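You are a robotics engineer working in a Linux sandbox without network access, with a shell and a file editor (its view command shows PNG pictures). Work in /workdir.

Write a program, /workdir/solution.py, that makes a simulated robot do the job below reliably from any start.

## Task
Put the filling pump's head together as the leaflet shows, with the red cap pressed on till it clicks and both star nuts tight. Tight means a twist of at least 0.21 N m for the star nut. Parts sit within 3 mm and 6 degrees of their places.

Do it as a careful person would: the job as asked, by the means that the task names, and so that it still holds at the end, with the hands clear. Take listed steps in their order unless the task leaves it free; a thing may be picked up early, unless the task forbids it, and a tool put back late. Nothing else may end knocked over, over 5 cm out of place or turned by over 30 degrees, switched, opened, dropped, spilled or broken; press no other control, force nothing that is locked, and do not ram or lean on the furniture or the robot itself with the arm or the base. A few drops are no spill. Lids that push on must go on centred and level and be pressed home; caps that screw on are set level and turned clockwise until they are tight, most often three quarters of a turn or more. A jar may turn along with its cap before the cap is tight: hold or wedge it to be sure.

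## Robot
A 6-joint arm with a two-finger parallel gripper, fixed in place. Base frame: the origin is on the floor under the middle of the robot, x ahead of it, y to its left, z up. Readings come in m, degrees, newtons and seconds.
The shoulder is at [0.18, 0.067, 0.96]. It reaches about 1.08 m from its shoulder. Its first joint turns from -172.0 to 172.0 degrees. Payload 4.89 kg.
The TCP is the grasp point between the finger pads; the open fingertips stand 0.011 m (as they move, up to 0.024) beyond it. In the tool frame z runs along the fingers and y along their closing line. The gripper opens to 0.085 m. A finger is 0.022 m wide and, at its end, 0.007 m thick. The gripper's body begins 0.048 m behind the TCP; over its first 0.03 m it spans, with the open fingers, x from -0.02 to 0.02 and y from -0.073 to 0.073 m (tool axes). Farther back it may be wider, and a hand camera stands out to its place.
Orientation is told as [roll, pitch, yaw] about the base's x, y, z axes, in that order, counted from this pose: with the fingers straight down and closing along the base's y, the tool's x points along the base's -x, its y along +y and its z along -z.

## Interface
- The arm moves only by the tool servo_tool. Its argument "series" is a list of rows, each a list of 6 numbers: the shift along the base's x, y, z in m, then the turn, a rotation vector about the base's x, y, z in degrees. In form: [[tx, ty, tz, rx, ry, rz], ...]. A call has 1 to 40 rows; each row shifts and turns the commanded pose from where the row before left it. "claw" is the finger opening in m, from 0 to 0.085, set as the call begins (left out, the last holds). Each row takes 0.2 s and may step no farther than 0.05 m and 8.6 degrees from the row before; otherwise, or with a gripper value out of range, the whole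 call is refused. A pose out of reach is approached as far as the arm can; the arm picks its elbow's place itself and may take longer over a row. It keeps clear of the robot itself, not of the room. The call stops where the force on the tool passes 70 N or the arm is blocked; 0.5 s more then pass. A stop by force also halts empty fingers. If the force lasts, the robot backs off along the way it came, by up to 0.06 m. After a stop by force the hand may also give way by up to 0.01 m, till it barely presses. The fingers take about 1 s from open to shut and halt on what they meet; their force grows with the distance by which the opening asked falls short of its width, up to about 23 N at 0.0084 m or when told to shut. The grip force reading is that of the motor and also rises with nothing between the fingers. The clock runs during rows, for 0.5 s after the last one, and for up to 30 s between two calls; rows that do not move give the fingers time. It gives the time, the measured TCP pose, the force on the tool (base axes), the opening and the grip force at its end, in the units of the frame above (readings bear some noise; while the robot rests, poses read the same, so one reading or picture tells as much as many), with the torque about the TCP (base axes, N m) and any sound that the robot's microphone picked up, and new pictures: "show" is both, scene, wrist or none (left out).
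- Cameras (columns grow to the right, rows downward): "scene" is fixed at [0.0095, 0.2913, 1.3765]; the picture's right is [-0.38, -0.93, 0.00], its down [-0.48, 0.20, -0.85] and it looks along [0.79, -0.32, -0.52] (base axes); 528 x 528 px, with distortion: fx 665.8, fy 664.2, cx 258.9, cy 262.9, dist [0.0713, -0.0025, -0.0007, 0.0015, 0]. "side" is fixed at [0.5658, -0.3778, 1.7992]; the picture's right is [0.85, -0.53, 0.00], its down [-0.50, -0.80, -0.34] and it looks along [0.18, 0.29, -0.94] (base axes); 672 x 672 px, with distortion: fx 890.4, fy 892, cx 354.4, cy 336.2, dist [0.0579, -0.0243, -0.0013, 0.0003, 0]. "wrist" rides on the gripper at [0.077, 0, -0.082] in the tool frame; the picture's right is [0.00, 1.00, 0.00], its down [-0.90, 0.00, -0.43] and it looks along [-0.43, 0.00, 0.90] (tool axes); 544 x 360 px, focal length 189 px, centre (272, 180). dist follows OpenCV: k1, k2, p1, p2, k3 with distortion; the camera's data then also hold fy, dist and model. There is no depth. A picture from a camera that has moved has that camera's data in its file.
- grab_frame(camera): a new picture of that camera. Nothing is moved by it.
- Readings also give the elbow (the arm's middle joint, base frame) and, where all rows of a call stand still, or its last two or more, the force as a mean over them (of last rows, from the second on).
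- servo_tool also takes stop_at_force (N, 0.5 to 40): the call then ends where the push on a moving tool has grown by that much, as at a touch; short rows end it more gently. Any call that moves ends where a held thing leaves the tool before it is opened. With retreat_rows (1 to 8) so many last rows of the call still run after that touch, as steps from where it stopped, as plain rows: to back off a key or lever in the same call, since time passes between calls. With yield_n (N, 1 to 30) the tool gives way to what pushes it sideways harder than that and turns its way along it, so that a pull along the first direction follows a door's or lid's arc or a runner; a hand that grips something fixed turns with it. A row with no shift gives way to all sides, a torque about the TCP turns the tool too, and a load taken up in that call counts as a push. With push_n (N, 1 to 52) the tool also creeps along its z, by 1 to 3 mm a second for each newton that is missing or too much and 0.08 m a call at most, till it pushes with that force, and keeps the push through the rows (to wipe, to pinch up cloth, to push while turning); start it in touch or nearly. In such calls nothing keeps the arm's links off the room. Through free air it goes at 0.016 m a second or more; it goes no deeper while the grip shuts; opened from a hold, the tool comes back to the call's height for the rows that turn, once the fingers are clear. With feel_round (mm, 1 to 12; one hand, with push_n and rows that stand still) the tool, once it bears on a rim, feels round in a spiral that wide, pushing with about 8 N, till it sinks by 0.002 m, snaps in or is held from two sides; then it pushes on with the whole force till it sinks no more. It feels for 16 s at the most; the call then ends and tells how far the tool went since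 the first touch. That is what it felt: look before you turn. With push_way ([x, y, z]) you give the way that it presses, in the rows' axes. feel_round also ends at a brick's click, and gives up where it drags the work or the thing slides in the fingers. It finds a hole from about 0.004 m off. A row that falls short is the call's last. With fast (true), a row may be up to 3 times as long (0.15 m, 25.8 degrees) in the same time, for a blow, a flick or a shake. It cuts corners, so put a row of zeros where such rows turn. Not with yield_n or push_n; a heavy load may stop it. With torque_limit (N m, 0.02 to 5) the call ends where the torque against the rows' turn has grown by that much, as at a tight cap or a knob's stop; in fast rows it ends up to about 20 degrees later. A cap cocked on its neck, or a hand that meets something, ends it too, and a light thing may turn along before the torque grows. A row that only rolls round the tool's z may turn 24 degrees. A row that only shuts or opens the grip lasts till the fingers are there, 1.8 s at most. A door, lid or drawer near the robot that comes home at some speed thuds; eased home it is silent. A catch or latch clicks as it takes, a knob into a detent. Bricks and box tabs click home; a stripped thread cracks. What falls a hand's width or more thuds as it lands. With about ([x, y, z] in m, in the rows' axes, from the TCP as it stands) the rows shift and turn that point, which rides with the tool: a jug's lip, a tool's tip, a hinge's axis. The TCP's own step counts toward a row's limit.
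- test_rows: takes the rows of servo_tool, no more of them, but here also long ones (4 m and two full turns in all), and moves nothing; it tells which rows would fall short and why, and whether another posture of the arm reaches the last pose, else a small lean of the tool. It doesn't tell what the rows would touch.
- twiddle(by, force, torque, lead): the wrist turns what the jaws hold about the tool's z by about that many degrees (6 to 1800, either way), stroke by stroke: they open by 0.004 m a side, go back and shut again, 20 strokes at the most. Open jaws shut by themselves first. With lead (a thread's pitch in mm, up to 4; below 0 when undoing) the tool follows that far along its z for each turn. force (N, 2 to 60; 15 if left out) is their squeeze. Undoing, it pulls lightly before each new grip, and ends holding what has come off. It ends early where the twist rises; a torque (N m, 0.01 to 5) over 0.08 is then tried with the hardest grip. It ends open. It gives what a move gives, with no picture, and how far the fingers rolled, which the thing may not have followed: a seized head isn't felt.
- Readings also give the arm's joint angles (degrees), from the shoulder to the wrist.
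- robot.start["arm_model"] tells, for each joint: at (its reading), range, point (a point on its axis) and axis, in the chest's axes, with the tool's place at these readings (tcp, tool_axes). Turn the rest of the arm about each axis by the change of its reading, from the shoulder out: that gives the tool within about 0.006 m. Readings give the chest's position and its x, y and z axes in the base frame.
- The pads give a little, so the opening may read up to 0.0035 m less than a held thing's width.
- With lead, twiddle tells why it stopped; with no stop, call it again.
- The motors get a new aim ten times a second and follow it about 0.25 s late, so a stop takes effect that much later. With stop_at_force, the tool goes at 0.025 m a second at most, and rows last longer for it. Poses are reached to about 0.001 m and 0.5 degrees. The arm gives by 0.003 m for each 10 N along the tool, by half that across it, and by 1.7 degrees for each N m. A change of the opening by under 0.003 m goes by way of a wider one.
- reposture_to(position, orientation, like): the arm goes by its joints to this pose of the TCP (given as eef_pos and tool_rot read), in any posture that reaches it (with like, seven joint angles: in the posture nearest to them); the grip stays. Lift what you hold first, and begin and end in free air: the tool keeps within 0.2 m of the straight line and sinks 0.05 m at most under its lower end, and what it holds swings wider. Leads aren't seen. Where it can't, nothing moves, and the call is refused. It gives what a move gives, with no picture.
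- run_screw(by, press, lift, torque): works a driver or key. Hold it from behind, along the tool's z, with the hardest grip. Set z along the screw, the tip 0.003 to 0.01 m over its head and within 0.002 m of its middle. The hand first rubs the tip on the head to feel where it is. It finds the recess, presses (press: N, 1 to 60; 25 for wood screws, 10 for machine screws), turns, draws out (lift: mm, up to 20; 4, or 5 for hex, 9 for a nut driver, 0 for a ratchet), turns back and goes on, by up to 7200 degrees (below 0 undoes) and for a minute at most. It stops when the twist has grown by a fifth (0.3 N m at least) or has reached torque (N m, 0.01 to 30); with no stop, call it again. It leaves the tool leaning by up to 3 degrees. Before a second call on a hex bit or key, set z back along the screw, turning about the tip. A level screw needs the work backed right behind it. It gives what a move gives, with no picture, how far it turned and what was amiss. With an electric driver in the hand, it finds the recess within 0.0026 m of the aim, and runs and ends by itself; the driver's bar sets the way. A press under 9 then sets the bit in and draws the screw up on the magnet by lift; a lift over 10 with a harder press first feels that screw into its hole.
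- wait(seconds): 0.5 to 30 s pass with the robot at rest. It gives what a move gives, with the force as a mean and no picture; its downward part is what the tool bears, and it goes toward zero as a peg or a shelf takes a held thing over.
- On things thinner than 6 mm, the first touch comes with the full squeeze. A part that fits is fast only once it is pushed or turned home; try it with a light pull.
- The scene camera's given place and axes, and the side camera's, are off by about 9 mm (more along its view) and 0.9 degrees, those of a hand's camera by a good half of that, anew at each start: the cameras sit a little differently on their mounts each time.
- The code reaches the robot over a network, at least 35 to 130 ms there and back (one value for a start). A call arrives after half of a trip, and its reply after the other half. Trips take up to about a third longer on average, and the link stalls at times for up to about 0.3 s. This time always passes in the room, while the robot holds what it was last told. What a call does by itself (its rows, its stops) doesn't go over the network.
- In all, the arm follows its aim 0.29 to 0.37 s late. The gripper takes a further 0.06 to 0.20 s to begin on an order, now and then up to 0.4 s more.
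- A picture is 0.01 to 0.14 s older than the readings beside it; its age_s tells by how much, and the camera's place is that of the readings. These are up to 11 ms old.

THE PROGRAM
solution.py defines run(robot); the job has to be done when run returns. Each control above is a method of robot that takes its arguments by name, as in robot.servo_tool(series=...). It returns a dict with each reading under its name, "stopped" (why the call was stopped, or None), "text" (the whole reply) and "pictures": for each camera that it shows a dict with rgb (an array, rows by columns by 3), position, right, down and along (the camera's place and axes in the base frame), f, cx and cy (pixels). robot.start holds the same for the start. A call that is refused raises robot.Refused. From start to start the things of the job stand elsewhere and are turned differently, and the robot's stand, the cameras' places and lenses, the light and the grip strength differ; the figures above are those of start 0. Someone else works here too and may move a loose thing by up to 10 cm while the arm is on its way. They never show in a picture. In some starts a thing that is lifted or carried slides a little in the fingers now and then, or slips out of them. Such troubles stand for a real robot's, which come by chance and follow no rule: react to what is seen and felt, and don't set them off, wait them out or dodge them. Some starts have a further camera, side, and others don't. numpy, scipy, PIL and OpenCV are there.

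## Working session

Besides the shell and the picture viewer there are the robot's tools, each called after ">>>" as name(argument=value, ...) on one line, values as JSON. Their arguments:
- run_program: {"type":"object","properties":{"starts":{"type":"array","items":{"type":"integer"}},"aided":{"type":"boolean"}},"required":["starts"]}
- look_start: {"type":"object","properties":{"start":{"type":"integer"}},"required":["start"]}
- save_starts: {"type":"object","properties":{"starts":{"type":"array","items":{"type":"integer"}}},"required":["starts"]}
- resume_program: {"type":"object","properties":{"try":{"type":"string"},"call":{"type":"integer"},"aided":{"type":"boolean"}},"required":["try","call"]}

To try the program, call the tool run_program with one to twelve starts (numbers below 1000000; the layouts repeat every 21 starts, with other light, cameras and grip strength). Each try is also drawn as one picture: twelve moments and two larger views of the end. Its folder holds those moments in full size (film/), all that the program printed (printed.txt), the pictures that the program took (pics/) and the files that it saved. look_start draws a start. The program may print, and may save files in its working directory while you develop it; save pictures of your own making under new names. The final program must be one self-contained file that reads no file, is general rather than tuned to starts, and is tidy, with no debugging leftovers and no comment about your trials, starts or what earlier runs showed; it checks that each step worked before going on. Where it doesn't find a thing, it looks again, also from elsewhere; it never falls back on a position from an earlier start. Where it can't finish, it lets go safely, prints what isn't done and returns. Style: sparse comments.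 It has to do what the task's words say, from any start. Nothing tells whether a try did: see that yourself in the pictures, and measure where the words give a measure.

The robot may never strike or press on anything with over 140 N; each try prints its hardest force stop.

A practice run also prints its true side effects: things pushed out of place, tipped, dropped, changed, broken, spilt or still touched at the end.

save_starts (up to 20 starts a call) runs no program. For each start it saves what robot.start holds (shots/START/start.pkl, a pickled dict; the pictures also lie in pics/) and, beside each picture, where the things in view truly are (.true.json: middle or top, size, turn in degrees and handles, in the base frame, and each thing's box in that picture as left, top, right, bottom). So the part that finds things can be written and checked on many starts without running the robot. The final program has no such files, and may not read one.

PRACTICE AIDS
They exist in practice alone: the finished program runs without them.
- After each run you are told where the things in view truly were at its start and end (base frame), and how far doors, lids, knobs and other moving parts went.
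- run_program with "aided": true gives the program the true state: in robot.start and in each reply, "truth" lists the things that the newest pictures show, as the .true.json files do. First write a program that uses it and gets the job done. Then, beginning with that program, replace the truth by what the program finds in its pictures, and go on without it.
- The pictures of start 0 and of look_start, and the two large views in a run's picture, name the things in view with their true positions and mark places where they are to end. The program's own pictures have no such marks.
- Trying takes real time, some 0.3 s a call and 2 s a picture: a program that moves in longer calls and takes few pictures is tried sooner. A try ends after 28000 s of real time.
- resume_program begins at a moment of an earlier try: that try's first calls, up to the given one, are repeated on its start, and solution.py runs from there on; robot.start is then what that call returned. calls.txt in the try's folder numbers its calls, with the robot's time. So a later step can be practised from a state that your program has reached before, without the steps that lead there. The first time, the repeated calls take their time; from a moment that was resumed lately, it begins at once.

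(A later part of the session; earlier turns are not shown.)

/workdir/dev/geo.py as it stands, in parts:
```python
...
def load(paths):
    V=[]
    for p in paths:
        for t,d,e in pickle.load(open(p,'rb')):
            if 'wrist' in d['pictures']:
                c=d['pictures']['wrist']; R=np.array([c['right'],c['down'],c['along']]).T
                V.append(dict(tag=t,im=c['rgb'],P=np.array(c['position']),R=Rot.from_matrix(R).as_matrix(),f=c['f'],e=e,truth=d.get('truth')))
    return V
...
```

```bash
mkdir -p /workdir/src; cd /workdir/src; cat > 1_geom.py <<'E'
"""Assembles the filling pump's head in the leaflet's order.

The hand camera is calibrated on the kit itself. Parts are found by fitting their
edge models to its pictures: on the bench, in the fingers and once they are seated.
"""
import cv2
import numpy as np
from scipy.spatial.transform import Rotation

MM = 1e-3
UP = np.array([0.0, 0.0, 1.0])


class Trouble(Exception):
    """A step that could not be done."""


# ---------------------------------------------------------------- poses

def pose(at=(0, 0, 0), yaw=0.0, pitch=0.0, roll=0.0):
    T = np.eye(4)
    T[:3, :3] = Rotation.from_euler('ZYX', [yaw, pitch, roll], degrees=True).as_matrix()
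    T[:3, 3] = at
    return T


def shifted(T, by):
    T = T.copy()
    T[:3, 3] += by
    return T


def apply(T, points):
    return np.asarray(points) @ T[:3, :3].T + T[:3, 3]


inv = np.linalg.inv


def norm(v):
    return np.linalg.norm(v, axis=-1)


def unit(v):
    return v / (norm(v)[..., None] + 1e-12)


def wrap(angle, period=360.0):
    return (angle + period / 2) % period - period / 2


def heading(T):
    """Turn about the vertical, read from the y axis so that a pitch does not change it."""
    return np.degrees(np.arctan2(-T[0, 1], T[1, 1]))


def lean(T):
    return np.degrees(np.arccos(np.clip(T[2, 2], -1, 1)))


def turn_between(A, B):
    return Rotation.from_matrix(B[:3, :3] @ A[:3, :3].T).as_rotvec(degrees=True)


FINGERS_DOWN = np.diag([-1.0, 1.0, -1.0, 1.0])


def tool_pose(at, yaw, tilt=0.0):
    """Fingers down; a positive tilt swings the tips away from the camera's side."""
    return pose(at, yaw, -tilt) @ FINGERS_DOWN


# ---------------------------------------------------------------- shapes of the kit (mm)

def circle(radius, x=0.0, y=0.0):
    n = int(np.clip(radius * 3, 16, 64))
    a = np.arange(n) * 2 * np.pi / n
    r = radius / np.cos(np.pi / n) ** 0.67
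    return np.c_[x + r * np.cos(a), y + r * np.sin(a)]


def polygon(corners, step=2.5):
    corners = np.array(corners, float)
    return np.vstack([np.linspace(a, b, max(1, round(norm(b - a) / step)), endpoint=False)
                      for a, b in zip(corners, np.roll(corners, -1, 0))])


def box(x, y, cut=0.0, step=2.5):
    half = [(x, cut - y), (x, y - cut), (x - cut, y), (cut - x, y)] if cut else [(x, -y), (x, y)]
    return polygon(half + [(-a, -b) for a, b in half], step)


def hue_signal(*rgb):
    c = np.array(rgb, float)
    return unit(c - c.mean())


BRIGHT = np.full(3, 1 / 3)
DARK = -BRIGHT


class Prism:
    """An upright extrusion.

    The picture's colour, weighted by `signal`, falls across its outline from inside to outside.
    `edges` tells what is looked for: t and b the skylines of top and bottom, v those of the
    wall, T and B the whole rim of the top or bottom face.
    """
    CELL, BORDER = 0.5 * MM, 12 * MM

    def __init__(self, outline, z0, z1, signal=DARK, edges='', rounding=0.0, solid=True, weight=1.0):
        self.outline = outline * MM
        self.z0, self.z1, self.rounding = z0 * MM, z1 * MM, rounding * MM
        self.signal, self.edges, self.solid, self.weight = np.array(signal), edges, solid, weight
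        after = np.roll(self.outline, -1, 0)
        self.mid = (self.outline + after) / 2
        self.tangent = unit(after - self.outline)
        self.normal = np.c_[self.tangent[:, 1], -self.tangent[:, 0]]
        self.centre = (self.outline.min(0) + self.outline.max(0)) / 2
        self.radius = norm(self.outline - self.centre).max()
        if solid:
            self.low = self.outline.min(0) - self.BORDER
            size = np.ceil((np.ptp(self.outline, axis=0) + 2 * self.BORDER) / self.CELL).astype(int)
            inside = np.zeros(size[::-1], np.uint8)
            cv2.fillPoly(inside, [np.round((self.outline - self.low) / self.CELL * 16).astype(np.int32)], 1, shift=4)
            self.field = self.CELL * (cv2.distanceTransform(1 - inside, cv2.DIST_L2, 5)
                                      - cv2.distanceTransform(inside, cv2.DIST_L2, 5) + inside)

    def flat_distance(self, xy):
        cell = (xy - self.low) / self.CELL
        near = np.clip(cell, 0, np.array(self.field.shape[::-1]) - 1)
        i = np.round(near).astype(int)
        return self.field[i[..., 1], i[..., 0]] + norm(cell - near) * self.CELL

    def distance(self, points):
        side = self.flat_distance(points[..., :2])
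        end = np.maximum(self.z0 - points[..., 2], points[..., 2] - self.z1)
        return np.where((side > 0) & (end > 0), np.hypot(side, end), np.maximum(side, end))

    def hides(self, points, eye, margin):
        ray = eye - points
        rise = np.where(abs(ray[:, 2]) < 1e-6, 1e-6, ray[:, 2])
        ends = np.sort((np.array([self.z0, self.z1]) - points[:, 2:]) / rise[:, None], axis=1)
        run = (ray[:, :2] ** 2).sum(1) + 1e-9
        nearest = ((self.centre - points[:, :2]) * ray[:, :2]).sum(1) / run
        span = (self.radius + MM) / np.sqrt(run)
        t0 = np.maximum(np.maximum(ends[:, 0], nearest - span), 1.5 * MM / norm(ray))
        t1 = np.minimum(np.minimum(ends[:, 1], nearest + span), 1.0)
        hit = np.nonzero(t1 > t0)[0]
        hidden = np.zeros(len(points), bool)
        t = t0[hit, None] + (t1 - t0)[hit, None] * np.linspace(0, 1, 9)
        hidden[hit] = (self.flat_distance(points[hit, None, :2] + t[..., None] * ray[hit, None, :2]) < margin).any(1)
        return hidden

    def visible_edges(self, eye):
        """Rows of point, tangent and outward direction for the edges that show from `eye`."""
        rows = [np.zeros((0, 9))]
        away = ((self.mid - eye[:2]) * self.normal).sum(1)
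        for z, up, skyline, rim in ((self.z1, 1, 't', 'T'), (self.z0, -1, 'b', 'B')):
            above = up * (eye[2] - z)
            if rim in self.edges and above > 0:
                use = np.ones(len(away), bool)
            elif skyline in self.edges:
                use = away * np.sign(above) > 0.03 * abs(above)
            else:
                continue
            slope = np.arctan2(abs(above), abs(away[use]))
            inward, sunk = self.rounding * (1 - np.sin(slope)), self.rounding * (1 - np.cos(slope))
            zero = np.zeros(use.sum())
            out = np.c_[self.normal[use], zero] if above > 0 else np.c_[zero, zero, zero + up]
            rows.append(np.c_[self.mid[use] - self.normal[use] * inward[:, None], z - up * sunk,
                              self.tangent[use], zero, out])
        if 'v' in self.edges:
            heights = np.linspace(self.z0, self.z1, 2 + max(2, int((self.z1 - self.z0) / (2 * MM))))[1:-1]
            for i in np.nonzero((away > 0) != np.roll(away > 0, 1))[0]:
                out = self.normal[i] + self.normal[i - 1]
                rows.append(np.array([[*self.outline[i], z, 0, 0, 1, *out, 0] for z in heights]))
        return np.vstack(rows)


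class Kind:
    """One sort of thing. Its origin is in its underside; `symmetry` is the turn that leaves it as it was."""

    def __init__(self, name, prisms, symmetry, count=1, hue=None):
        self.name, self.prisms, self.symmetry, self.count, self.hue = name, prisms, symmetry, count, hue
        self.solids = [p for p in prisms if p.solid]
        self.hull = np.vstack([np.c_[p.outline, np.full(len(p.outline), z)]
                               for p in self.solids for z in (p.z0, p.z1)])
        self.middle = (self.hull.min(0) + self.hull.max(0)) / 2
        self.radius = norm(self.hull - self.middle).max()
        self.height = self.hull[:, 2].max()

    def distance(self, points):
        return np.min([p.distance(points) for p in self.solids], axis=0)


def hole(radius, x, y, z0, z1, signal):
    return Prism(circle(radius, x, y), z0, z1, -np.array(signal), 'TB', solid=False)


PLATE, SQUARE_TOP, DOWEL_TOP, SHAFT_TOP, STUD_TOP = 62.0, 73.0, 78.0, 110.0, 142.0
STUDS = [(-56.0, 17.0), (56.0, -17.0)]
PINS = [(21.0, 0.0), (0.0, 21.0), (-21.0, 0.0), (0.0, -21.0)]
ROTOR_BASE, PIN_TOP = 9.5, 38.0


def shoe_outline():
    a = np.linspace(1, -1, 24, endpoint=False) * np.arcsin(29 / 40)
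    arc = np.c_[40 * np.cos(a) - 56, 40 * np.sin(a)]
    corners = [(arc[0, 0], -29), (9.5, -29), (12, -26.5), (12, 26.5), (9.5, 29), (arc[0, 0], 29)]
    rim = polygon(corners)
    return np.vstack([rim[:np.argmin(norm(rim - corners[-1]))], arc])


def star_outline():
    a = np.arange(48) * np.pi / 24
    return (14.3 + 1.5 * np.cos(6 * a))[:, None] * np.c_[np.cos(a), np.sin(a)]


DRIVE = Kind('pump drive', [
    Prism(box(85, 60, 2, 4), 0, 60, BRIGHT, 't', rounding=6, weight=0.3),
    Prism(box(78, 46), 59, PLATE),
    Prism(box(5, 5, step=1.5), PLATE, SQUARE_TOP, DARK, 'bv'),
    Prism(circle(3.95), SQUARE_TOP, SHAFT_TOP, DARK, 'v'),
    *[Prism(circle(3.9, x, y), PLATE, 122, DARK, 'bv') for x, y in STUDS],
    *[Prism(circle(3.9, x, y), 122, STUD_TOP, DARK, 'v', weight=0.3) for x, y in STUDS],
    *[Prism(circle(3.95, x, -y), PLATE, DOWEL_TOP, DARK, 'bv') for x, y in STUDS]], 180)
ROTOR = Kind('rotor', [
    Prism(circle(29), 0, ROTOR_BASE, DARK, 'tbv'),
    *[Prism(circle(2.9, x, y), ROTOR_BASE, PIN_TOP, DARK, 'v') for x, y in PINS]], 90)
ROLLER = Kind('roller', [
    Prism(circle(9), 0, 20, BRIGHT, 'TB'), hole(3.5, 0, 0, 0, 20, BRIGHT)], 0, count=4)
DISC = Kind('rotor disc', [
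    Prism(circle(29), 0, 8.5, hue_signal(55, 120, 205), 'tbv'), hole(4.8, 0, 0, 0, 8.5, (0, .2, .8)),
    *[hole(3.85, x, y, 0, 8.5, (0, .2, .8)) for x, y in PINS]], 90, hue=(200, 235))
CAP = Kind('red cap', [Prism(circle(11), 0, 13.5, hue_signal(190, 50, 45), 'tbv', rounding=1.5)], 0, hue=(-15, 13))
SHOE = Kind('track shoe', [
    Prism(shoe_outline(), 0, 55.5, hue_signal(45, 140, 120), 'tbv'),
    *[hole(4.8, 0, y, 0, 55.5, (0, .6, .4)) for y in (-17, 17)]], 360, count=2, hue=(150, 185))
GUARD = Kind('guard', [
    Prism(box(72, 28.7, 5), 0, 10, hue_signal(230, 125, 35), 'tbv'), hole(16, 0, 0, 0, 10, (.8, .2, 0)),
    *[hole(4.85, x, s * y, 0, 10, (.8, .2, 0)) for x, y in STUDS for s in (-1, 1)]], 180, hue=(14, 37))
NUT = Kind('star nut', [
    Prism(star_outline(), 5.5, 17.2, hue_signal(225, 170, 25), 'tb'), Prism(circle(8), 0, 5.5),
    hole(4.4, 0, 0, 0, 17.2, (.6, .4, 0))], 60, count=2, hue=(38, 64))
PARTS = [ROTOR, ROLLER, DISC, CAP, SHOE, GUARD, NUT]


class Thing:
    def __init__(self, kind, T):
        self.kind, self.T, self.score = kind, T, 0.0

    @property
    def middle(self):
        return apply(self.T, self.kind.middle)

    def distance(self, points):
        return self.kind.distance(apply(inv(self.T), points))


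# ---------------------------------------------------------------- shape of the hand

def tip_reach(opening):
    """How far the fingertips stand beyond the TCP."""
    return np.sqrt(0.0571 ** 2 - (opening / 2 - 0.0049) ** 2) - 0.0325


def finger_boxes(opening):
    h, tip = opening / 2, tip_reach(opening)
    right = [((-0.011, h, tip - 0.0375), (0.011, h + 0.0075, tip)),
             ((-0.011, h + 0.007, tip - 0.0375), (0.011, h + 0.014, tip - 0.017)),
             ((-0.0135, h + 0.002, tip - 0.062), (0.0135, h + 0.03, tip - 0.036)),
             ((-0.02, min(h, 0.012), -0.09), (0.02, max(h + 0.031, 0.066), -0.048)),
             ((-0.02, h + 0.002, -0.05), (0.02, h + 0.024, tip - 0.044))]
    return right + [((a[0], -b[1], a[2]), (b[0], -a[1], b[2])) for a, b in right]


BODY_BOXES = [((-0.02, -0.03, -0.08), (0.02, 0.03, -0.05)), ((-0.04, -0.04, -0.2), (0.04, 0.04, -0.078)),
              ((-0.06, -0.022, -0.14), (-0.04, 0.022, -0.082)), ((0.04, -0.008, -0.13), (0.07, 0.008, -0.1)),
              ((0.06, -0.018, -0.118), (0.106, 0.018, -0.074))]


def box_skin(low, high, step):
    axes = [np.linspace(a, b, max(2, int(np.ceil((b - a) / step)) + 1)) for a, b in zip(low, high)]
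    grid = np.stack(np.meshgrid(*axes), -1).reshape(-1, 3)
    return grid[(np.isclose(grid, low) | np.isclose(grid, high)).any(1)]


def hand_points(opening):
    """Points on the hand's skin, in the tool frame, each with the extra room that it needs."""
    boxes = finger_boxes(opening)
    pads = np.vstack([box_skin(*b, 0.004) for b in boxes[0::5]])
    rest = np.vstack([box_skin(*b, 0.009) for i, b in enumerate(boxes + BODY_BOXES) if i not in (0, 5)])
    return np.vstack([pads, rest]), np.r_[np.zeros(len(pads)), np.full(len(rest), 0.002)]
E
cat > 3_arm.py <<'E'


# ---------------------------------------------------------------- arm

STILL = [0.0] * 6


class Arm:
    def __init__(self, robot):
        self.robot = robot
        model, chest = robot.start['arm_model'], np.array(robot.start['chest position'])
        point, across = np.array(model['point']) + chest, np.array(model['axis'][1])
        tcp, along = np.array(model['tcp']) + chest, np.array(model['tool_axes'])[2]

        def in_plane(a, b):
            return norm(np.cross(a - b, across))

        self.shoulder = np.r_[point[0, :2], point[1, 2]]
        self.side_step = (point[5] - point[0]) @ across
        self.hand_length = (tcp - point[5]) @ along
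        self.wrist_step = in_plane(tcp - along * self.hand_length, point[4])
        self.stretch = in_plane(point[3], point[1]) + in_plane(point[4], point[3])
        self.roll_limit = model['range'][-1][1] - 10
        self.sounds = ''
        self.note(robot.start)

    def note(self, reply):
        self.reply = reply
        roll, pitch, yaw = reply['tool_rot']
        self.T = pose(reply['eef_pos'], yaw, pitch, roll) @ FINGERS_DOWN
        self.force = np.array(reply['contact_force'])
        self.torque = np.array(reply['wrist_torque'])
        self.opening = reply['grip_width']
        return reply

    @property
    def at(self):
        return self.T[:3, 3].copy()

    def posture(self, T):
        """Spare reach, base turn, wrist roll and points along the wrist for a pose of the tool."""
        along = T[:3, 2]
        centre = T[:3, 3] - self.hand_length * along
        offset = centre - self.shoulder
        base = np.arctan2(offset[1], offset[0]) - np.arcsin(min(1, self.side_step / norm(offset[:2])))
        across = np.array([-np.sin(base), np.cos(base), 0])
        ahead = unit(np.cross(along, across))
        bend = centre - self.wrist_step * ahead
        forearm = bend - self.side_step * across
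        roll = np.arctan2(np.cross(ahead, -T[:3, 0]) @ along, -ahead @ T[:3, 0])
        links = np.vstack([np.linspace(centre, bend, 4), np.linspace(bend, forearm, 5)[1:]])
        return self.stretch - norm(forearm - self.shoulder), np.degrees(base), np.degrees(roll), links

    def reaches(self, T, spare=0.008):
        room, _, roll, _ = self.posture(T)
        return room > spare and abs(roll) < self.roll_limit

    def azimuth(self, at):
        """The yaw at which the wrist is unrolled over a point."""
        return self.posture(tool_pose(np.r_[at[:2], self.shoulder[2]], 0))[1]

    def line(self, start, goal, step=0.035, turn=8.0):
        """Poses along a straight line; the wrist rolls the way that keeps it within its range."""
        yaws = []
        for T in (start, goal):
            _, base, roll, _ = self.posture(T)
            yaws.append(base - roll + wrap(heading(T) - base + roll))
        first, last = (pose(yaw=-y) @ T for y, T in zip(yaws, (start, goal)))
        swing, shift = turn_between(first, last), goal[:3, 3] - start[:3, 3]
        n = max(1, int(np.ceil(max(norm(shift) / step, (abs(yaws[1] - yaws[0]) + norm(swing)) / turn))))
        poses = []
        for t in np.arange(1, n + 1) / n:
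            T = pose(start[:3, 3] + t * shift, yaws[0] + t * (yaws[1] - yaws[0]))
            T[:3, :3] = T[:3, :3] @ Rotation.from_rotvec(t * swing, degrees=True).as_matrix() @ first[:3, :3]
            poses.append(T)
        return poses

    def servo(self, rows, **options):
        return self.note(self.robot.servo_tool(series=[[float(v) for v in row] for row in rows], **options))

    def follow(self, poses, **options):
        """Runs through the poses; tells whether nothing stopped the arm."""
        chain = [self.T] + list(poses)
        rows = [np.r_[b[:3, 3] - a[:3, 3], turn_between(a, b)] for a, b in zip(chain, chain[1:])] + [STILL]
        for i in range(0, len(rows), 40):
            if self.servo(rows[i:i + 40], **options)['stopped']:
                return False
        return True

    def move(self, *goals, step=0.035, **options):
        poses = [self.T]
        for goal in goals:
            poses += self.line(poses[-1], goal, step)
        return self.follow(poses[1:], **options)

    def grip(self, opening):
        self.servo([STILL] * 3, claw=float(np.clip(opening, 0, 0.085)))

    def picture(self, camera='wrist'):
        return self.robot.grab_frame(camera=camera)['pictures'][camera]
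E
cd ..; cat src/1_geom.py src/3_arm.py > solution.py; cat >> solution.py <<'E'
import pickle
def run(robot):
    arm = Arm(robot); T = robot.start['truth']; out = []
    def look(tag, G):
        while arm.posture(G)[0] < .01:
            G = shifted(G, -0.01 * unit(np.r_[(G[:3,3] - arm.shoulder)[:2], 0]))
        arm.move(G)
        d = robot.grab_frame(camera='wrist'); out.append((tag, d['pictures']['wrist'], {k: v for k, v in arm.reply.items() if k not in ('pictures',)}))
    dr = [t for t in T if t['name'] == 'pump drive'][0]; c = np.array(dr['centre'])
    az = arm.azimuth(c)
    arm.move(shifted(arm.T, (0, 0, 1.08 - arm.at[2])))
    u = np.array([np.cos(np.radians(az)), np.sin(np.radians(az)), 0]); w = np.cross(UP, u); c[2] = 0
    for s in (-1, 1):
        p = c - .08 * u + s * .12 * w + 1.07 * UP
        look('high', tool_pose(p, arm.azimuth(p), -15))
    look('cal', tool_pose(c + .97 * UP, az))
    for dy, z, tilt in ((-75, .92, 0), (-150, .92, 0), (-75, .93, -25), (0, .93, 25), (0, .915, 0), (75, .92, -20), (150, .92, 0)):
        look('cal', tool_pose(c + z * UP, az + dy, tilt))
    for s in (-1, 1):
        p = c - .03 * u + s * .2 * w + 0.97 * UP
        look('side', tool_pose(p, arm.azimuth(p), -10))
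    done = set()
    for t in T:
        if t['name'] in done or t['name'] in ('pump drive', 'pump leaflet') or 'size' not in t or 'line' in t['name']: continue
        p = np.array(t['centre']); top = t['foot_top_z'][1]
        if norm(p[:2] - (.06, 0)) > .89 or norm(p[:2] - c[:2]) < .17: continue
        done.add(t['name']); y = arm.azimuth(p)
        arm.move(shifted(arm.T, (0, 0, .92 - arm.at[2])), tool_pose([*p[:2], .92], y))
        look(t['name'], tool_pose([*p[:2], max(top + .045, .82)], y))
    pickle.dump((out, T), open('out.pkl', 'wb'))
E
```

```text
(no output)
```

>>> run_program(starts=[0,1,3,5,7,10,11,14,17,18,19,20], aided=true)

```text
start 0: the program ran to its end; ended at 49 s after 31 calls; force stops 0; side effects: none; picture: runs/006_start0/film.png
truly, at the start (base frame, m): pump drive middle [0.831, -0.019, 0.811], turned -132.0 degrees; pump rotor middle [0.59, 0.22, 0.759], turned -128.0 degrees; pump roller middle [0.974, -0.142, 0.75], turned 127.0 degrees; pump roller middle [0.603, 0.055, 0.75], turned 77.0 degrees; pump roller middle [0.818, 0.166, 0.75], turned -128.0 degrees; pump roller middle [0.621, 0.1, 0.75], turned 173.0 degrees; rotor disc middle [0.717, 0.071, 0.744], turned 177.0 degrees; track shoe middle [0.891, -0.155, 0.768], turned -64.0 degrees; track shoe middle [1.032, -0.195, 0.768], turned -144.0 degrees; rotor guard middle [0.793, -0.181, 0.745], turned -52.0 degrees; retaining cap middle [0.938, -0.239, 0.747], turned 154.0 degrees; star nut middle [0.707, -0.11, 0.748], turned 173.0 degrees; star nut middle [1.051, -0.125, 0.748], turned -73.0 degrees
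truly, at the end (base frame, m): pump drive middle [0.831, -0.019, 0.811], turned -132.0 degrees; pump rotor middle [0.59, 0.22, 0.759], turned -128.0 degrees; pump roller middle [0.974, -0.142, 0.75], turned 127.0 degrees; pump roller middle [0.603, 0.055, 0.75], turned 77.0 degrees; pump roller middle [0.818, 0.166, 0.75], turned -128.0 degrees; pump roller middle [0.621, 0.1, 0.75], turned 173.0 degrees; rotor disc middle [0.717, 0.071, 0.744], turned 177.0 degrees; track shoe middle [0.891, -0.155, 0.768], turned -64.0 degrees; track shoe middle [1.032, -0.195, 0.768], turned -144.0 degrees; rotor guard middle [0.793, -0.181, 0.745], turned -52.0 degrees; retaining cap middle [0.938, -0.239, 0.747], turned 154.0 degrees; star nut middle [0.707, -0.11, 0.748], turned 173.0 degrees; star nut middle [1.051, -0.125, 0.748], turned -73.0 degrees; blue source line middle [0.651, 0.417, 0.743]; pump leaflet middle [0.99, 0.177, 0.873], turned -44.0 degrees; red source line middle [0.587, 0.48, 0.743]

start 1: the program ran to its end; ended at 70 s after 43 calls; force stops 0; side effects: none; picture: runs/006_start1/film.png
truly, at the start (base frame, m): pump drive middle [0.457, -0.65, 0.811], turned -105.0 degrees; pump rotor middle [0.561, -0.402, 0.759], turned 3.0 degrees; pump roller middle [0.367, -0.429, 0.75], turned 58.0 degrees; pump roller middle [0.469, -0.493, 0.75], turned -107.0 degrees; pump roller middle [0.463, -0.292, 0.75], turned 94.0 degrees; pump roller middle [0.342, -0.647, 0.75], turned 87.0 degrees; rotor disc middle [0.427, -0.399, 0.744], turned -97.0 degrees; track shoe middle [0.372, -0.816, 0.768], turned -141.0 degrees; track shoe middle [0.28, -0.805, 0.768], turned -57.0 degrees; rotor guard middle [0.278, -0.653, 0.745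], turned -93.0 degrees; retaining cap middle [0.497, -0.807, 0.747], turned 127.0 degrees; star nut middle [0.438, -0.926, 0.748], turned -26.0 degrees; star nut middle [0.322, -0.475, 0.748], turned 21.0 degrees
truly, at the end (base frame, m): pump drive middle [0.457, -0.65, 0.811], turned -105.0 degrees; pump rotor middle [0.561, -0.402, 0.759], turned 3.0 degrees; pump roller middle [0.367, -0.429, 0.75], turned 58.0 degrees; pump roller middle [0.469, -0.493, 0.75], turned -107.0 degrees; pump roller middle [0.463, -0.292, 0.75], turned 94.0 degrees; pump roller middle [0.342, -0.647, 0.75], turned 87.0 degrees; rotor disc middle [0.427, -0.399, 0.744], turned -97.0 degrees; track shoe middle [0.372, -0.816, 0.768], turned -141.0 degrees; track shoe middle [0.28, -0.805, 0.768], turned -57.0 degrees; rotor guard middle [0.278, -0.653, 0.745], turned -93.0 degrees; retaining cap middle [0.497, -0.807, 0.747], turned 127.0 degrees; star nut middle [0.438, -0.926, 0.748], turned -26.0 degrees; star nut middle [0.322, -0.475, 0.748], turned 21.0 degrees; pump leaflet middle [0.689, -0.672, 0.873], turned -87.0 degrees; blue source line middle [0.605, -0.165, 0.743]

start 3: the program ran to its end; ended at 66 s after 40 calls; force stops 0; side effects: none; picture: runs/006_start3/film.png
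truly, at the start (base frame, m): pump drive middle [0.556, -0.521, 0.811], turned -90.0 degrees; pump rotor middle [0.555, -0.677, 0.759], turned -166.0 degrees; pump roller middle [0.382, -0.508, 0.75], turned 134.0 degrees; pump roller middle [0.356, -0.207, 0.75], turned 95.0 degrees; pump roller middle [0.445, -0.405, 0.75], turned -17.0 degrees; pump roller middle [0.635, -0.393, 0.75], turned 68.0 degrees; rotor disc middle [0.462, -0.325, 0.744], turned 146.0 degrees; track shoe middle [0.487, -0.776, 0.768], turned 5.0 degrees; track shoe middle [0.674, -0.796, 0.768], turned -3.0 degrees; rotor guard middle [0.375, -0.626, 0.745], turned -93.0 degrees; retaining cap middle [0.444, -0.552, 0.747], turned -76.0 degrees; star nut middle [0.642, -0.658, 0.748], turned 78.0 degrees; star nut middle [0.439, -0.692, 0.748], turned -2.0 degrees; blue source line middle [0.705, -0.065, 0.743]; red source line middle [0.705, 0.025, 0.743]; blue line plug middle [0.832, -0.087, 0.746], turned -90.0 degrees
truly, at the end (base frame, m): pump drive middle [0.556, -0.521, 0.811], turned -90.0 degrees; pump rotor middle [0.555, -0.677, 0.759], turned -166.0 degrees; pump roller middle [0.393, -0.433, 0.75], turned 134.0 degrees; pump roller middle [0.356, -0.207, 0.75], turned 95.0 degrees; pump roller middle [0.445, -0.405, 0.75], turned -17.0 degrees; pump roller middle [0.635, -0.393, 0.75], turned 68.0 degrees; rotor disc middle [0.462, -0.325, 0.744], turned 146.0 degrees; track shoe middle [0.487, -0.776, 0.768], turned 5.0 degrees; track shoe middle [0.674, -0.796, 0.768], turned -3.0 degrees; rotor guard middle [0.375, -0.626, 0.745], turned -93.0 degrees; retaining cap middle [0.444, -0.552, 0.747], turned -76.0 degrees; star nut middle [0.642, -0.658, 0.748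], turned 78.0 degrees; star nut middle [0.439, -0.692, 0.748], turned -2.0 degrees; pump leaflet middle [0.784, -0.485, 0.873], turned -89.0 degrees

start 5: the program ran to its end; ended at 62 s after 40 calls; force stops 0; side effects: none; picture: runs/006_start5/film.png
truly, at the start (base frame, m): pump drive middle [0.396, -0.565, 0.811], turned -67.0 degrees; pump rotor middle [0.498, -0.411, 0.759], turned -2.0 degrees; pump roller middle [0.325, -0.365, 0.75], turned 67.0 degrees; pump roller middle [0.429, -0.352, 0.75], turned 14.0 degrees; pump roller middle [0.477, -0.713, 0.75], turned 86.0 degrees; pump roller middle [0.523, -0.532, 0.75], turned -29.0 degrees; rotor disc middle [0.409, -0.248, 0.744], turned -3.0 degrees; track shoe middle [0.265, -0.805, 0.768], turned -58.0 degrees; track shoe middle [0.458, -0.802, 0.768], turned -45.0 degrees; rotor guard middle [0.259, -0.628, 0.745], turned -91.0 degrees; retaining cap middle [0.384, -0.836, 0.747], turned 24.0 degrees; star nut middle [0.347, -0.745, 0.748], turned -56.0 degrees; star nut middle [0.239, -0.403, 0.748], turned 39.0 degrees; blue source line middle [0.605, -0.115, 0.743]; blue line plug middle [0.732, -0.137, 0.746], turned -90.0 degrees; red source line middle [0.605, -0.025, 0.743]
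truly, at the end (base frame, m): pump drive middle [0.396, -0.565, 0.811], turned -67.0 degrees; pump rotor middle [0.498, -0.411, 0.759], turned -2.0 degrees; pump roller middle [0.325, -0.365, 0.75], turned 67.0 degrees; pump roller middle [0.429, -0.352, 0.75], turned 14.0 degrees; pump roller middle [0.477, -0.713, 0.75], turned 86.0 degrees; pump roller middle [0.523, -0.532, 0.75], turned -29.0 degrees; rotor disc middle [0.409, -0.248, 0.744], turned -3.0 degrees; track shoe middle [0.265, -0.805, 0.768], turned -58.0 degrees; track shoe middle [0.458, -0.802, 0.768], turned -45.0 degrees; rotor guard middle [0.259, -0.628, 0.745], turned -91.0 degrees; retaining cap middle [0.384, -0.836, 0.747], turned 24.0 degrees; star nut middle [0.347, -0.745, 0.748], turned -56.0 degrees; star nut middle [0.239, -0.403, 0.748], turned 39.0 degrees; pump leaflet middle [0.7, -0.508, 0.873], turned -99.0 degrees

start 7: the program ran to its end; ended at 63 s after 40 calls; force stops 0; side effects: none; picture: runs/006_start7/film.png
truly, at the start (base frame, m): pump drive middle [0.479, -0.617, 0.811], turned -96.0 degrees; pump rotor middle [0.543, -0.425, 0.759], turned 14.0 degrees; pump roller middle [0.641, -0.751, 0.75], turned -157.0 degrees; pump roller middle [0.512, -0.228, 0.75], turned -5.0 degrees; pump roller middle [0.53, -0.491, 0.75], turned 90.0 degrees; pump roller middle [0.463, -0.428, 0.75], turned -129.0 degrees; rotor disc middle [0.424, -0.321, 0.744], turned 19.0 degrees; track shoe middle [0.413, -0.777, 0.768], turned 55.0 degrees; track shoe middle [0.512, -0.757, 0.768], turned -48.0 degrees; rotor guard middle [0.35, -0.613, 0.745], turned -83.0 degrees; retaining cap middle [0.485, -0.876, 0.747], turned -84.0 degrees; star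 nut middle [0.62, -0.638, 0.748], turned 173.0 degrees; star nut middle [0.617, -0.516, 0.748], turned 166.0 degrees; blue source line middle [0.705, -0.115, 0.743]; red source line middle [0.705, -0.025, 0.743]; blue line spike middle [0.834, -0.093, 0.747], turned -90.0 degrees
truly, at the end (base frame, m): pump drive middle [0.479, -0.617, 0.811], turned -96.0 degrees; pump rotor middle [0.543, -0.425, 0.759], turned 14.0 degrees; pump roller middle [0.641, -0.751, 0.75], turned -157.0 degrees; pump roller middle [0.512, -0.228, 0.75], turned -5.0 degrees; pump roller middle [0.53, -0.491, 0.75], turned 90.0 degrees; pump roller middle [0.463, -0.428, 0.75], turned -129.0 degrees; rotor disc middle [0.424, -0.321, 0.744], turned 19.0 degrees; track shoe middle [0.413, -0.777, 0.768], turned 55.0 degrees; track shoe middle [0.512, -0.757, 0.768], turned -48.0 degrees; rotor guard middle [0.35, -0.613, 0.745], turned -83.0 degrees; retaining cap middle [0.485, -0.876, 0.747], turned -84.0 degrees; star nut middle [0.62, -0.638, 0.748], turned 173.0 degrees; star nut middle [0.617, -0.516, 0.748], turned 166.0 degrees; pump leaflet middle [0.801, -0.672, 0.873], turned -84.0 degrees; blue source line middle [0.705, -0.115, 0.743]; blue line plug middle [0.832, -0.137, 0.746], turned -90.0 degrees

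start 10: the program ran to its end; ended at 59 s after 37 calls; force stops 0; side effects: none; picture: runs/006_start10/film.png
truly, at the start (base frame, m): pump drive middle [0.806, -0.159, 0.811], turned -40.0 degrees; pump rotor middle [0.708, 0.014, 0.759], turned 74.0 degrees; pump roller middle [0.68, -0.087, 0.75], turned -76.0 degrees; pump roller middle [0.949, -0.188, 0.75], turned -175.0 degrees; pump roller middle [0.828, -0.366, 0.75], turned -78.0 degrees; pump roller middle [0.617, -0.094, 0.75], turned -175.0 degrees; rotor disc middle [0.544, -0.002, 0.744], turned 30.0 degrees; track shoe middle [1.018, -0.257, 0.768], turned -147.0 degrees; track shoe middle [0.905, -0.376, 0.768], turned 146.0 degrees; rotor guard middle [0.743, -0.263, 0.745], turned -39.0 degrees; retaining cap middle [0.972, -0.117, 0.747], turned -180.0 degrees; star nut middle [0.916, -0.244, 0.748], turned -29.0 degrees; star nut middle [0.616, -0.187, 0.748], turned -59.0 degrees; blue source line middle [0.615, 0.311, 0.743]; red source line middle [0.552, 0.374, 0.743]; blue line spike middle [0.691, 0.418, 0.747], turned -45.0 degrees
truly, at the end (base frame, m): pump drive middle [0.806, -0.159, 0.811], turned -40.0 degrees; pump rotor middle [0.708, 0.014, 0.759], turned 74.0 degrees; pump roller middle [0.68, -0.087, 0.75], turned -76.0 degrees; pump roller middle [0.949, -0.188, 0.75], turned -175.0 degrees; pump roller middle [0.828, -0.366, 0.75], turned -78.0 degrees; pump roller middle [0.617, -0.094, 0.75], turned -175.0 degrees; rotor disc middle [0.544, -0.002, 0.744], turned 30.0 degrees; track shoe middle [1.018, -0.257, 0.768], turned -147.0 degrees; track shoe middle [0.905, -0.376, 0.768], turned 146.0 degrees; rotor guard middle [0.743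, -0.263, 0.745], turned -39.0 degrees; retaining cap middle [0.972, -0.117, 0.747], turned -180.0 degrees; star nut middle [0.916, -0.244, 0.748], turned -29.0 degrees; star nut middle [0.616, -0.187, 0.748], turned -59.0 degrees; pump leaflet middle [0.986, 0.082, 0.873], turned -44.0 degrees

start 11: the program ran to its end; ended at 58 s after 37 calls; force stops 0; side effects: none; picture: runs/006_start11/film.png
truly, at the start (base frame, m): pump drive middle [0.442, -0.658, 0.811], turned -70.0 degrees; pump rotor middle [0.602, -0.494, 0.759], turned -72.0 degrees; pump roller middle [0.316, -0.524, 0.75], turned 148.0 degrees; pump roller middle [0.247, -0.467, 0.75], turned 6.0 degrees; pump roller middle [0.311, -0.828, 0.75], turned 50.0 degrees; pump roller middle [0.275, -0.564, 0.75], turned -118.0 degrees; rotor disc middle [0.482, -0.465, 0.744], turned -95.0 degrees; track shoe middle [0.446, -0.848, 0.768], turned 105.0 degrees; track shoe middle [0.502, -0.944, 0.768], turned 81.0 degrees; rotor guard middle [0.285, -0.675, 0.745], turned -83.0 degrees; retaining cap middle [0.269, -0.873, 0.747], turned -82.0 degrees; star nut middle [0.346, -0.953, 0.748], turned -81.0 degrees; star nut middle [0.257, -0.814, 0.748], turned 64.0 degrees
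truly, at the end (base frame, m): pump drive middle [0.442, -0.658, 0.811], turned -70.0 degrees; pump rotor middle [0.602, -0.494, 0.759], turned -72.0 degrees; pump roller middle [0.316, -0.524, 0.75], turned 148.0 degrees; pump roller middle [0.247, -0.467, 0.75], turned 6.0 degrees; pump roller middle [0.311, -0.828, 0.75], turned 50.0 degrees; pump roller middle [0.275, -0.564, 0.75], turned -118.0 degrees; rotor disc middle [0.482, -0.465, 0.744], turned -95.0 degrees; track shoe middle [0.446, -0.848, 0.768], turned 105.0 degrees; track shoe middle [0.502, -0.944, 0.768], turned 81.0 degrees; rotor guard middle [0.285, -0.675, 0.745], turned -83.0 degrees; retaining cap middle [0.269, -0.873, 0.747], turned -82.0 degrees; star nut middle [0.346, -0.953, 0.748], turned -81.0 degrees; star nut middle [0.257, -0.814, 0.748], turned 64.0 degrees; pump leaflet middle [0.691, -0.771, 0.873], turned -95.0 degrees

start 14: the program ran to its end; ended at 61 s after 40 calls; force stops 0; side effects: none; picture: runs/006_start14/film.png
truly, at the start (base frame, m): pump drive middle [0.682, -0.024, 0.811], turned -137.0 degrees; pump rotor middle [0.907, 0.192, 0.759], turned 27.0 degrees; pump roller middle [0.853, -0.028, 0.75], turned 150.0 degrees; pump roller middle [0.795, 0.173, 0.75], turned -25.0 degrees; pump roller middle [0.504, -0.046, 0.75], turned -151.0 degrees; pump roller middle [0.855, 0.085, 0.75], turned -75.0 degrees; rotor disc middle [0.93, 0.052, 0.744], turned 5.0 degrees; track shoe middle [0.696, 0.137, 0.768], turned -55.0 degrees; track shoe middle [0.7, -0.199, 0.768], turned 115.0 degrees; rotor guard middle [0.592, 0.064, 0.745], turned 52.0 degrees; retaining cap middle [0.726, -0.137, 0.747], turned 39.0 degrees; star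 nut middle [0.482, -0.161, 0.748], turned 76.0 degrees; star nut middle [0.66, -0.325, 0.748], turned -117.0 degrees; pump leaflet middle [0.931, -0.223, 0.873], turned -142.0 degrees
truly, at the end (base frame, m): pump drive middle [0.682, -0.024, 0.811], turned -137.0 degrees; pump rotor middle [0.907, 0.192, 0.759], turned 27.0 degrees; pump roller middle [0.853, -0.028, 0.75], turned 150.0 degrees; pump roller middle [0.795, 0.173, 0.75], turned -25.0 degrees; pump roller middle [0.504, -0.046, 0.75], turned -151.0 degrees; pump roller middle [0.855, 0.085, 0.75], turned -75.0 degrees; rotor disc middle [0.93, 0.052, 0.744], turned 5.0 degrees; track shoe middle [0.696, 0.137, 0.768], turned -55.0 degrees; track shoe middle [0.7, -0.199, 0.768], turned 115.0 degrees; rotor guard middle [0.592, 0.064, 0.745], turned 52.0 degrees; retaining cap middle [0.726, -0.137, 0.747], turned 39.0 degrees; star nut middle [0.482, -0.161, 0.748], turned 76.0 degrees; star nut middle [0.66, -0.325, 0.748], turned -117.0 degrees; filter barrel middle [0.58, -0.594, 0.767], turned 45.0 degrees; pump leaflet middle [0.931, -0.223, 0.873], turned -142.0 degrees

start 17: the program ran to its end; ended at 60 s after 37 calls; force stops 0; side effects: none; picture: runs/006_start17/film.png
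truly, at the start (base frame, m): pump drive middle [0.646, -0.395, 0.811], turned 149.0 degrees; pump rotor middle [0.691, -0.199, 0.759], turned 9.0 degrees; pump roller middle [0.739, -0.31, 0.75], turned 84.0 degrees; pump roller middle [0.801, -0.247, 0.75], turned 113.0 degrees; pump roller middle [0.86, -0.265, 0.75], turned -3.0 degrees; pump roller middle [0.445, -0.4, 0.75], turned -62.0 degrees; rotor disc middle [0.767, -0.143, 0.744], turned 60.0 degrees; track shoe middle [0.801, -0.328, 0.768], turned 121.0 degrees; track shoe middle [0.536, -0.5, 0.768], turned -26.0 degrees; rotor guard middle [0.557, -0.261, 0.745], turned 41.0 degrees; retaining cap middle [0.623, -0.536, 0.747], turned -45.0 degrees; star nut middle [0.39, -0.566, 0.748], turned -89.0 degrees; star nut middle [0.52, -0.668, 0.748], turned 77.0 degrees
truly, at the end (base frame, m): pump drive middle [0.646, -0.395, 0.811], turned 149.0 degrees; pump rotor middle [0.691, -0.199, 0.759], turned 9.0 degrees; pump roller middle [0.739, -0.31, 0.75], turned 84.0 degrees; pump roller middle [0.801, -0.247, 0.75], turned 113.0 degrees; pump roller middle [0.86, -0.265, 0.75], turned -3.0 degrees; pump roller middle [0.445, -0.4, 0.75], turned -62.0 degrees; rotor disc middle [0.767, -0.143, 0.744], turned 60.0 degrees; track shoe middle [0.801, -0.328, 0.768], turned 121.0 degrees; track shoe middle [0.536, -0.5, 0.768], turned -26.0 degrees; rotor guard middle [0.557, -0.261, 0.745], turned 41.0 degrees; retaining cap middle [0.623, -0.536, 0.747], turned -45.0 degrees; star nut middle [0.39, -0.566, 0.748], turned -89.0 degrees; star nut middle [0.52, -0.668, 0.748], turned 77.0 degrees; filter barrel middle [0.509, -0.948, 0.767], turned 45.0 degrees; pump leaflet middle [0.795, -0.62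, 0.873], turned -130.0 degrees; membrane ring middle [0.403, -0.969, 0.747], turned 45.0 degrees

start 18: the program ran to its end; ended at 67 s after 40 calls; force stops 0; side effects: none; picture: runs/006_start18/film.png
truly, at the start (base frame, m): pump drive middle [0.39, 0.665, 0.811], turned 0.0 degrees; pump rotor middle [0.255, 0.681, 0.759], turned 83.0 degrees; pump roller middle [0.548, 0.629, 0.75], turned 119.0 degrees; pump roller middle [0.305, 0.76, 0.75], turned 74.0 degrees; pump roller middle [0.253, 0.595, 0.75], turned -15.0 degrees; pump roller middle [0.378, 0.494, 0.75], turned -131.0 degrees; rotor disc middle [0.126, 0.57, 0.744], turned -44.0 degrees; track shoe middle [0.475, 0.769, 0.768], turned 105.0 degrees; track shoe middle [0.59, 0.76, 0.768], turned 43.0 degrees; rotor guard middle [0.5, 0.533, 0.745], turned -18.0 degrees; retaining cap middle [0.644, 0.492, 0.747], turned -44.0 degrees; star nut middle [0.663, 0.544, 0.748], turned 48.0 degrees; star nut middle [0.61, 0.69, 0.748], turned -87.0 degrees
truly, at the end (base frame, m): pump drive middle [0.39, 0.665, 0.811], turned 0.0 degrees; pump rotor middle [0.255, 0.681, 0.759], turned 83.0 degrees; pump roller middle [0.548, 0.629, 0.75], turned 119.0 degrees; pump roller middle [0.305, 0.76, 0.75], turned 74.0 degrees; pump roller middle [0.253, 0.595, 0.75], turned -15.0 degrees; pump roller middle [0.378, 0.494, 0.75], turned -131.0 degrees; rotor disc middle [0.126, 0.57, 0.744], turned -44.0 degrees; track shoe middle [0.475, 0.769, 0.768], turned 105.0 degrees; track shoe middle [0.59, 0.76, 0.768], turned 43.0 degrees; rotor guard middle [0.5, 0.533, 0.745], turned -18.0 degrees; retaining cap middle [0.644, 0.492, 0.747], turned -44.0 degrees; star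 nut middle [0.663, 0.544, 0.748], turned 48.0 degrees; star nut middle [0.61, 0.69, 0.748], turned -87.0 degrees

start 19: the program ran to its end; ended at 71 s after 43 calls; force stops 0; side effects: none; picture: runs/006_start19/film.png
truly, at the start (base frame, m): pump drive middle [0.541, -0.589, 0.811], turned 84.0 degrees; pump rotor middle [0.447, -0.737, 0.759], turned -54.0 degrees; pump roller middle [0.336, -0.277, 0.75], turned 177.0 degrees; pump roller middle [0.571, -0.398, 0.75], turned 82.0 degrees; pump roller middle [0.309, -0.698, 0.75], turned -81.0 degrees; pump roller middle [0.575, -0.334, 0.75], turned 62.0 degrees; rotor disc middle [0.463, -0.238, 0.744], turned -163.0 degrees; track shoe middle [0.535, -0.825, 0.768], turned -96.0 degrees; track shoe middle [0.569, -0.733, 0.768], turned 27.0 degrees; rotor guard middle [0.353, -0.594, 0.745], turned -86.0 degrees; retaining cap middle [0.382, -0.452, 0.747], turned 80.0 degrees; star nut middle [0.435, -0.51, 0.748], turned -15.0 degrees; star nut middle [0.361, -0.824, 0.748], turned -74.0 degrees
truly, at the end (base frame, m): pump drive middle [0.541, -0.589, 0.811], turned 84.0 degrees; pump rotor middle [0.447, -0.737, 0.759], turned -54.0 degrees; pump roller middle [0.336, -0.277, 0.75], turned 177.0 degrees; pump roller middle [0.571, -0.398, 0.75], turned 82.0 degrees; pump roller middle [0.309, -0.698, 0.75], turned -81.0 degrees; pump roller middle [0.575, -0.334, 0.75], turned 62.0 degrees; rotor disc middle [0.463, -0.238, 0.744], turned -163.0 degrees; track shoe middle [0.535, -0.825, 0.768], turned -96.0 degrees; track shoe middle [0.569, -0.733, 0.768], turned 27.0 degrees; rotor guard middle [0.353, -0.594, 0.745], turned -86.0 degrees; retaining cap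 middle [0.382, -0.452, 0.747], turned 80.0 degrees; star nut middle [0.435, -0.51, 0.748], turned -15.0 degrees; star nut middle [0.361, -0.824, 0.748], turned -74.0 degrees; pump leaflet middle [0.735, -0.614, 0.873], turned -93.0 degrees

start 20: the program ran to its end; ended at 61 s after 37 calls; force stops 0; side effects: none; picture: runs/006_start20/film.png
truly, at the start (base frame, m): pump drive middle [0.475, -0.529, 0.811], turned -93.0 degrees; pump rotor middle [0.521, -0.39, 0.759], turned -167.0 degrees; pump roller middle [0.327, -0.274, 0.75], turned 124.0 degrees; pump roller middle [0.505, -0.301, 0.75], turned 30.0 degrees; pump roller middle [0.601, -0.307, 0.75], turned -37.0 degrees; pump roller middle [0.397, -0.295, 0.75], turned -77.0 degrees; rotor disc middle [0.438, -0.383, 0.744], turned -85.0 degrees; track shoe middle [0.316, -0.726, 0.768], turned 58.0 degrees; track shoe middle [0.49, -0.677, 0.768], turned 78.0 degrees; rotor guard middle [0.332, -0.424, 0.745], turned 70.0 degrees; retaining cap middle [0.373, -0.597, 0.747], turned -62.0 degrees; star nut middle [0.58, -0.61, 0.748], turned 135.0 degrees; star nut middle [0.401, -0.789, 0.748], turned -139.0 degrees
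truly, at the end (base frame, m): pump drive middle [0.475, -0.529, 0.811], turned -93.0 degrees; pump rotor middle [0.521, -0.39, 0.759], turned -167.0 degrees; pump roller middle [0.327, -0.274, 0.75], turned 124.0 degrees; pump roller middle [0.505, -0.301, 0.75], turned 30.0 degrees; pump roller middle [0.601, -0.307, 0.75], turned -37.0 degrees; pump roller middle [0.397, -0.295, 0.75], turned -77.0 degrees; rotor disc middle [0.438, -0.383, 0.744], turned -85.0 degrees; track shoe middle [0.316, -0.726, 0.768], turned 58.0 degrees; track shoe middle [0.49, -0.677, 0.768], turned 78.0 degrees; rotor guard middle [0.332, -0.424, 0.745], turned 70.0 degrees; retaining cap middle [0.373, -0.597, 0.747], turned -62.0 degrees; star nut middle [0.58, -0.61, 0.748], turned 135.0 degrees; star nut middle [0.401, -0.789, 0.748], turned -139.0 degrees; pump leaflet middle [0.748, -0.58, 0.873], turned -81.0 degrees
```

```bash
cd /workdir; python3 -c "
import cv2,pickle,numpy as np
ims=[]
for s,i in zip((0,1,3,5,7,10,11,14,17,18,19,20),(0,1,2,0,2,1,7,2,10,2,11,0)):
    o,T=pickle.load(open(f'runs/006_start{s}/out.pkl','rb')); ims.append(o[i][1]['rgb'][:,:,::-1]); print(s,o[i][1]['f'],end='; ')
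cv2.imwrite('v.png',np.vstack([np.hstack(ims[i:i+3]) for i in (0,3,6,9)]))
"
```

```text
0 189.4; 1 189.4; 3 189.4; 5 189.4; 7 189.4; 10 189.4; 11 189.4; 14 189.4; 17 189.4; 18 189.4; 19 189.4; 20 189.4; 
```

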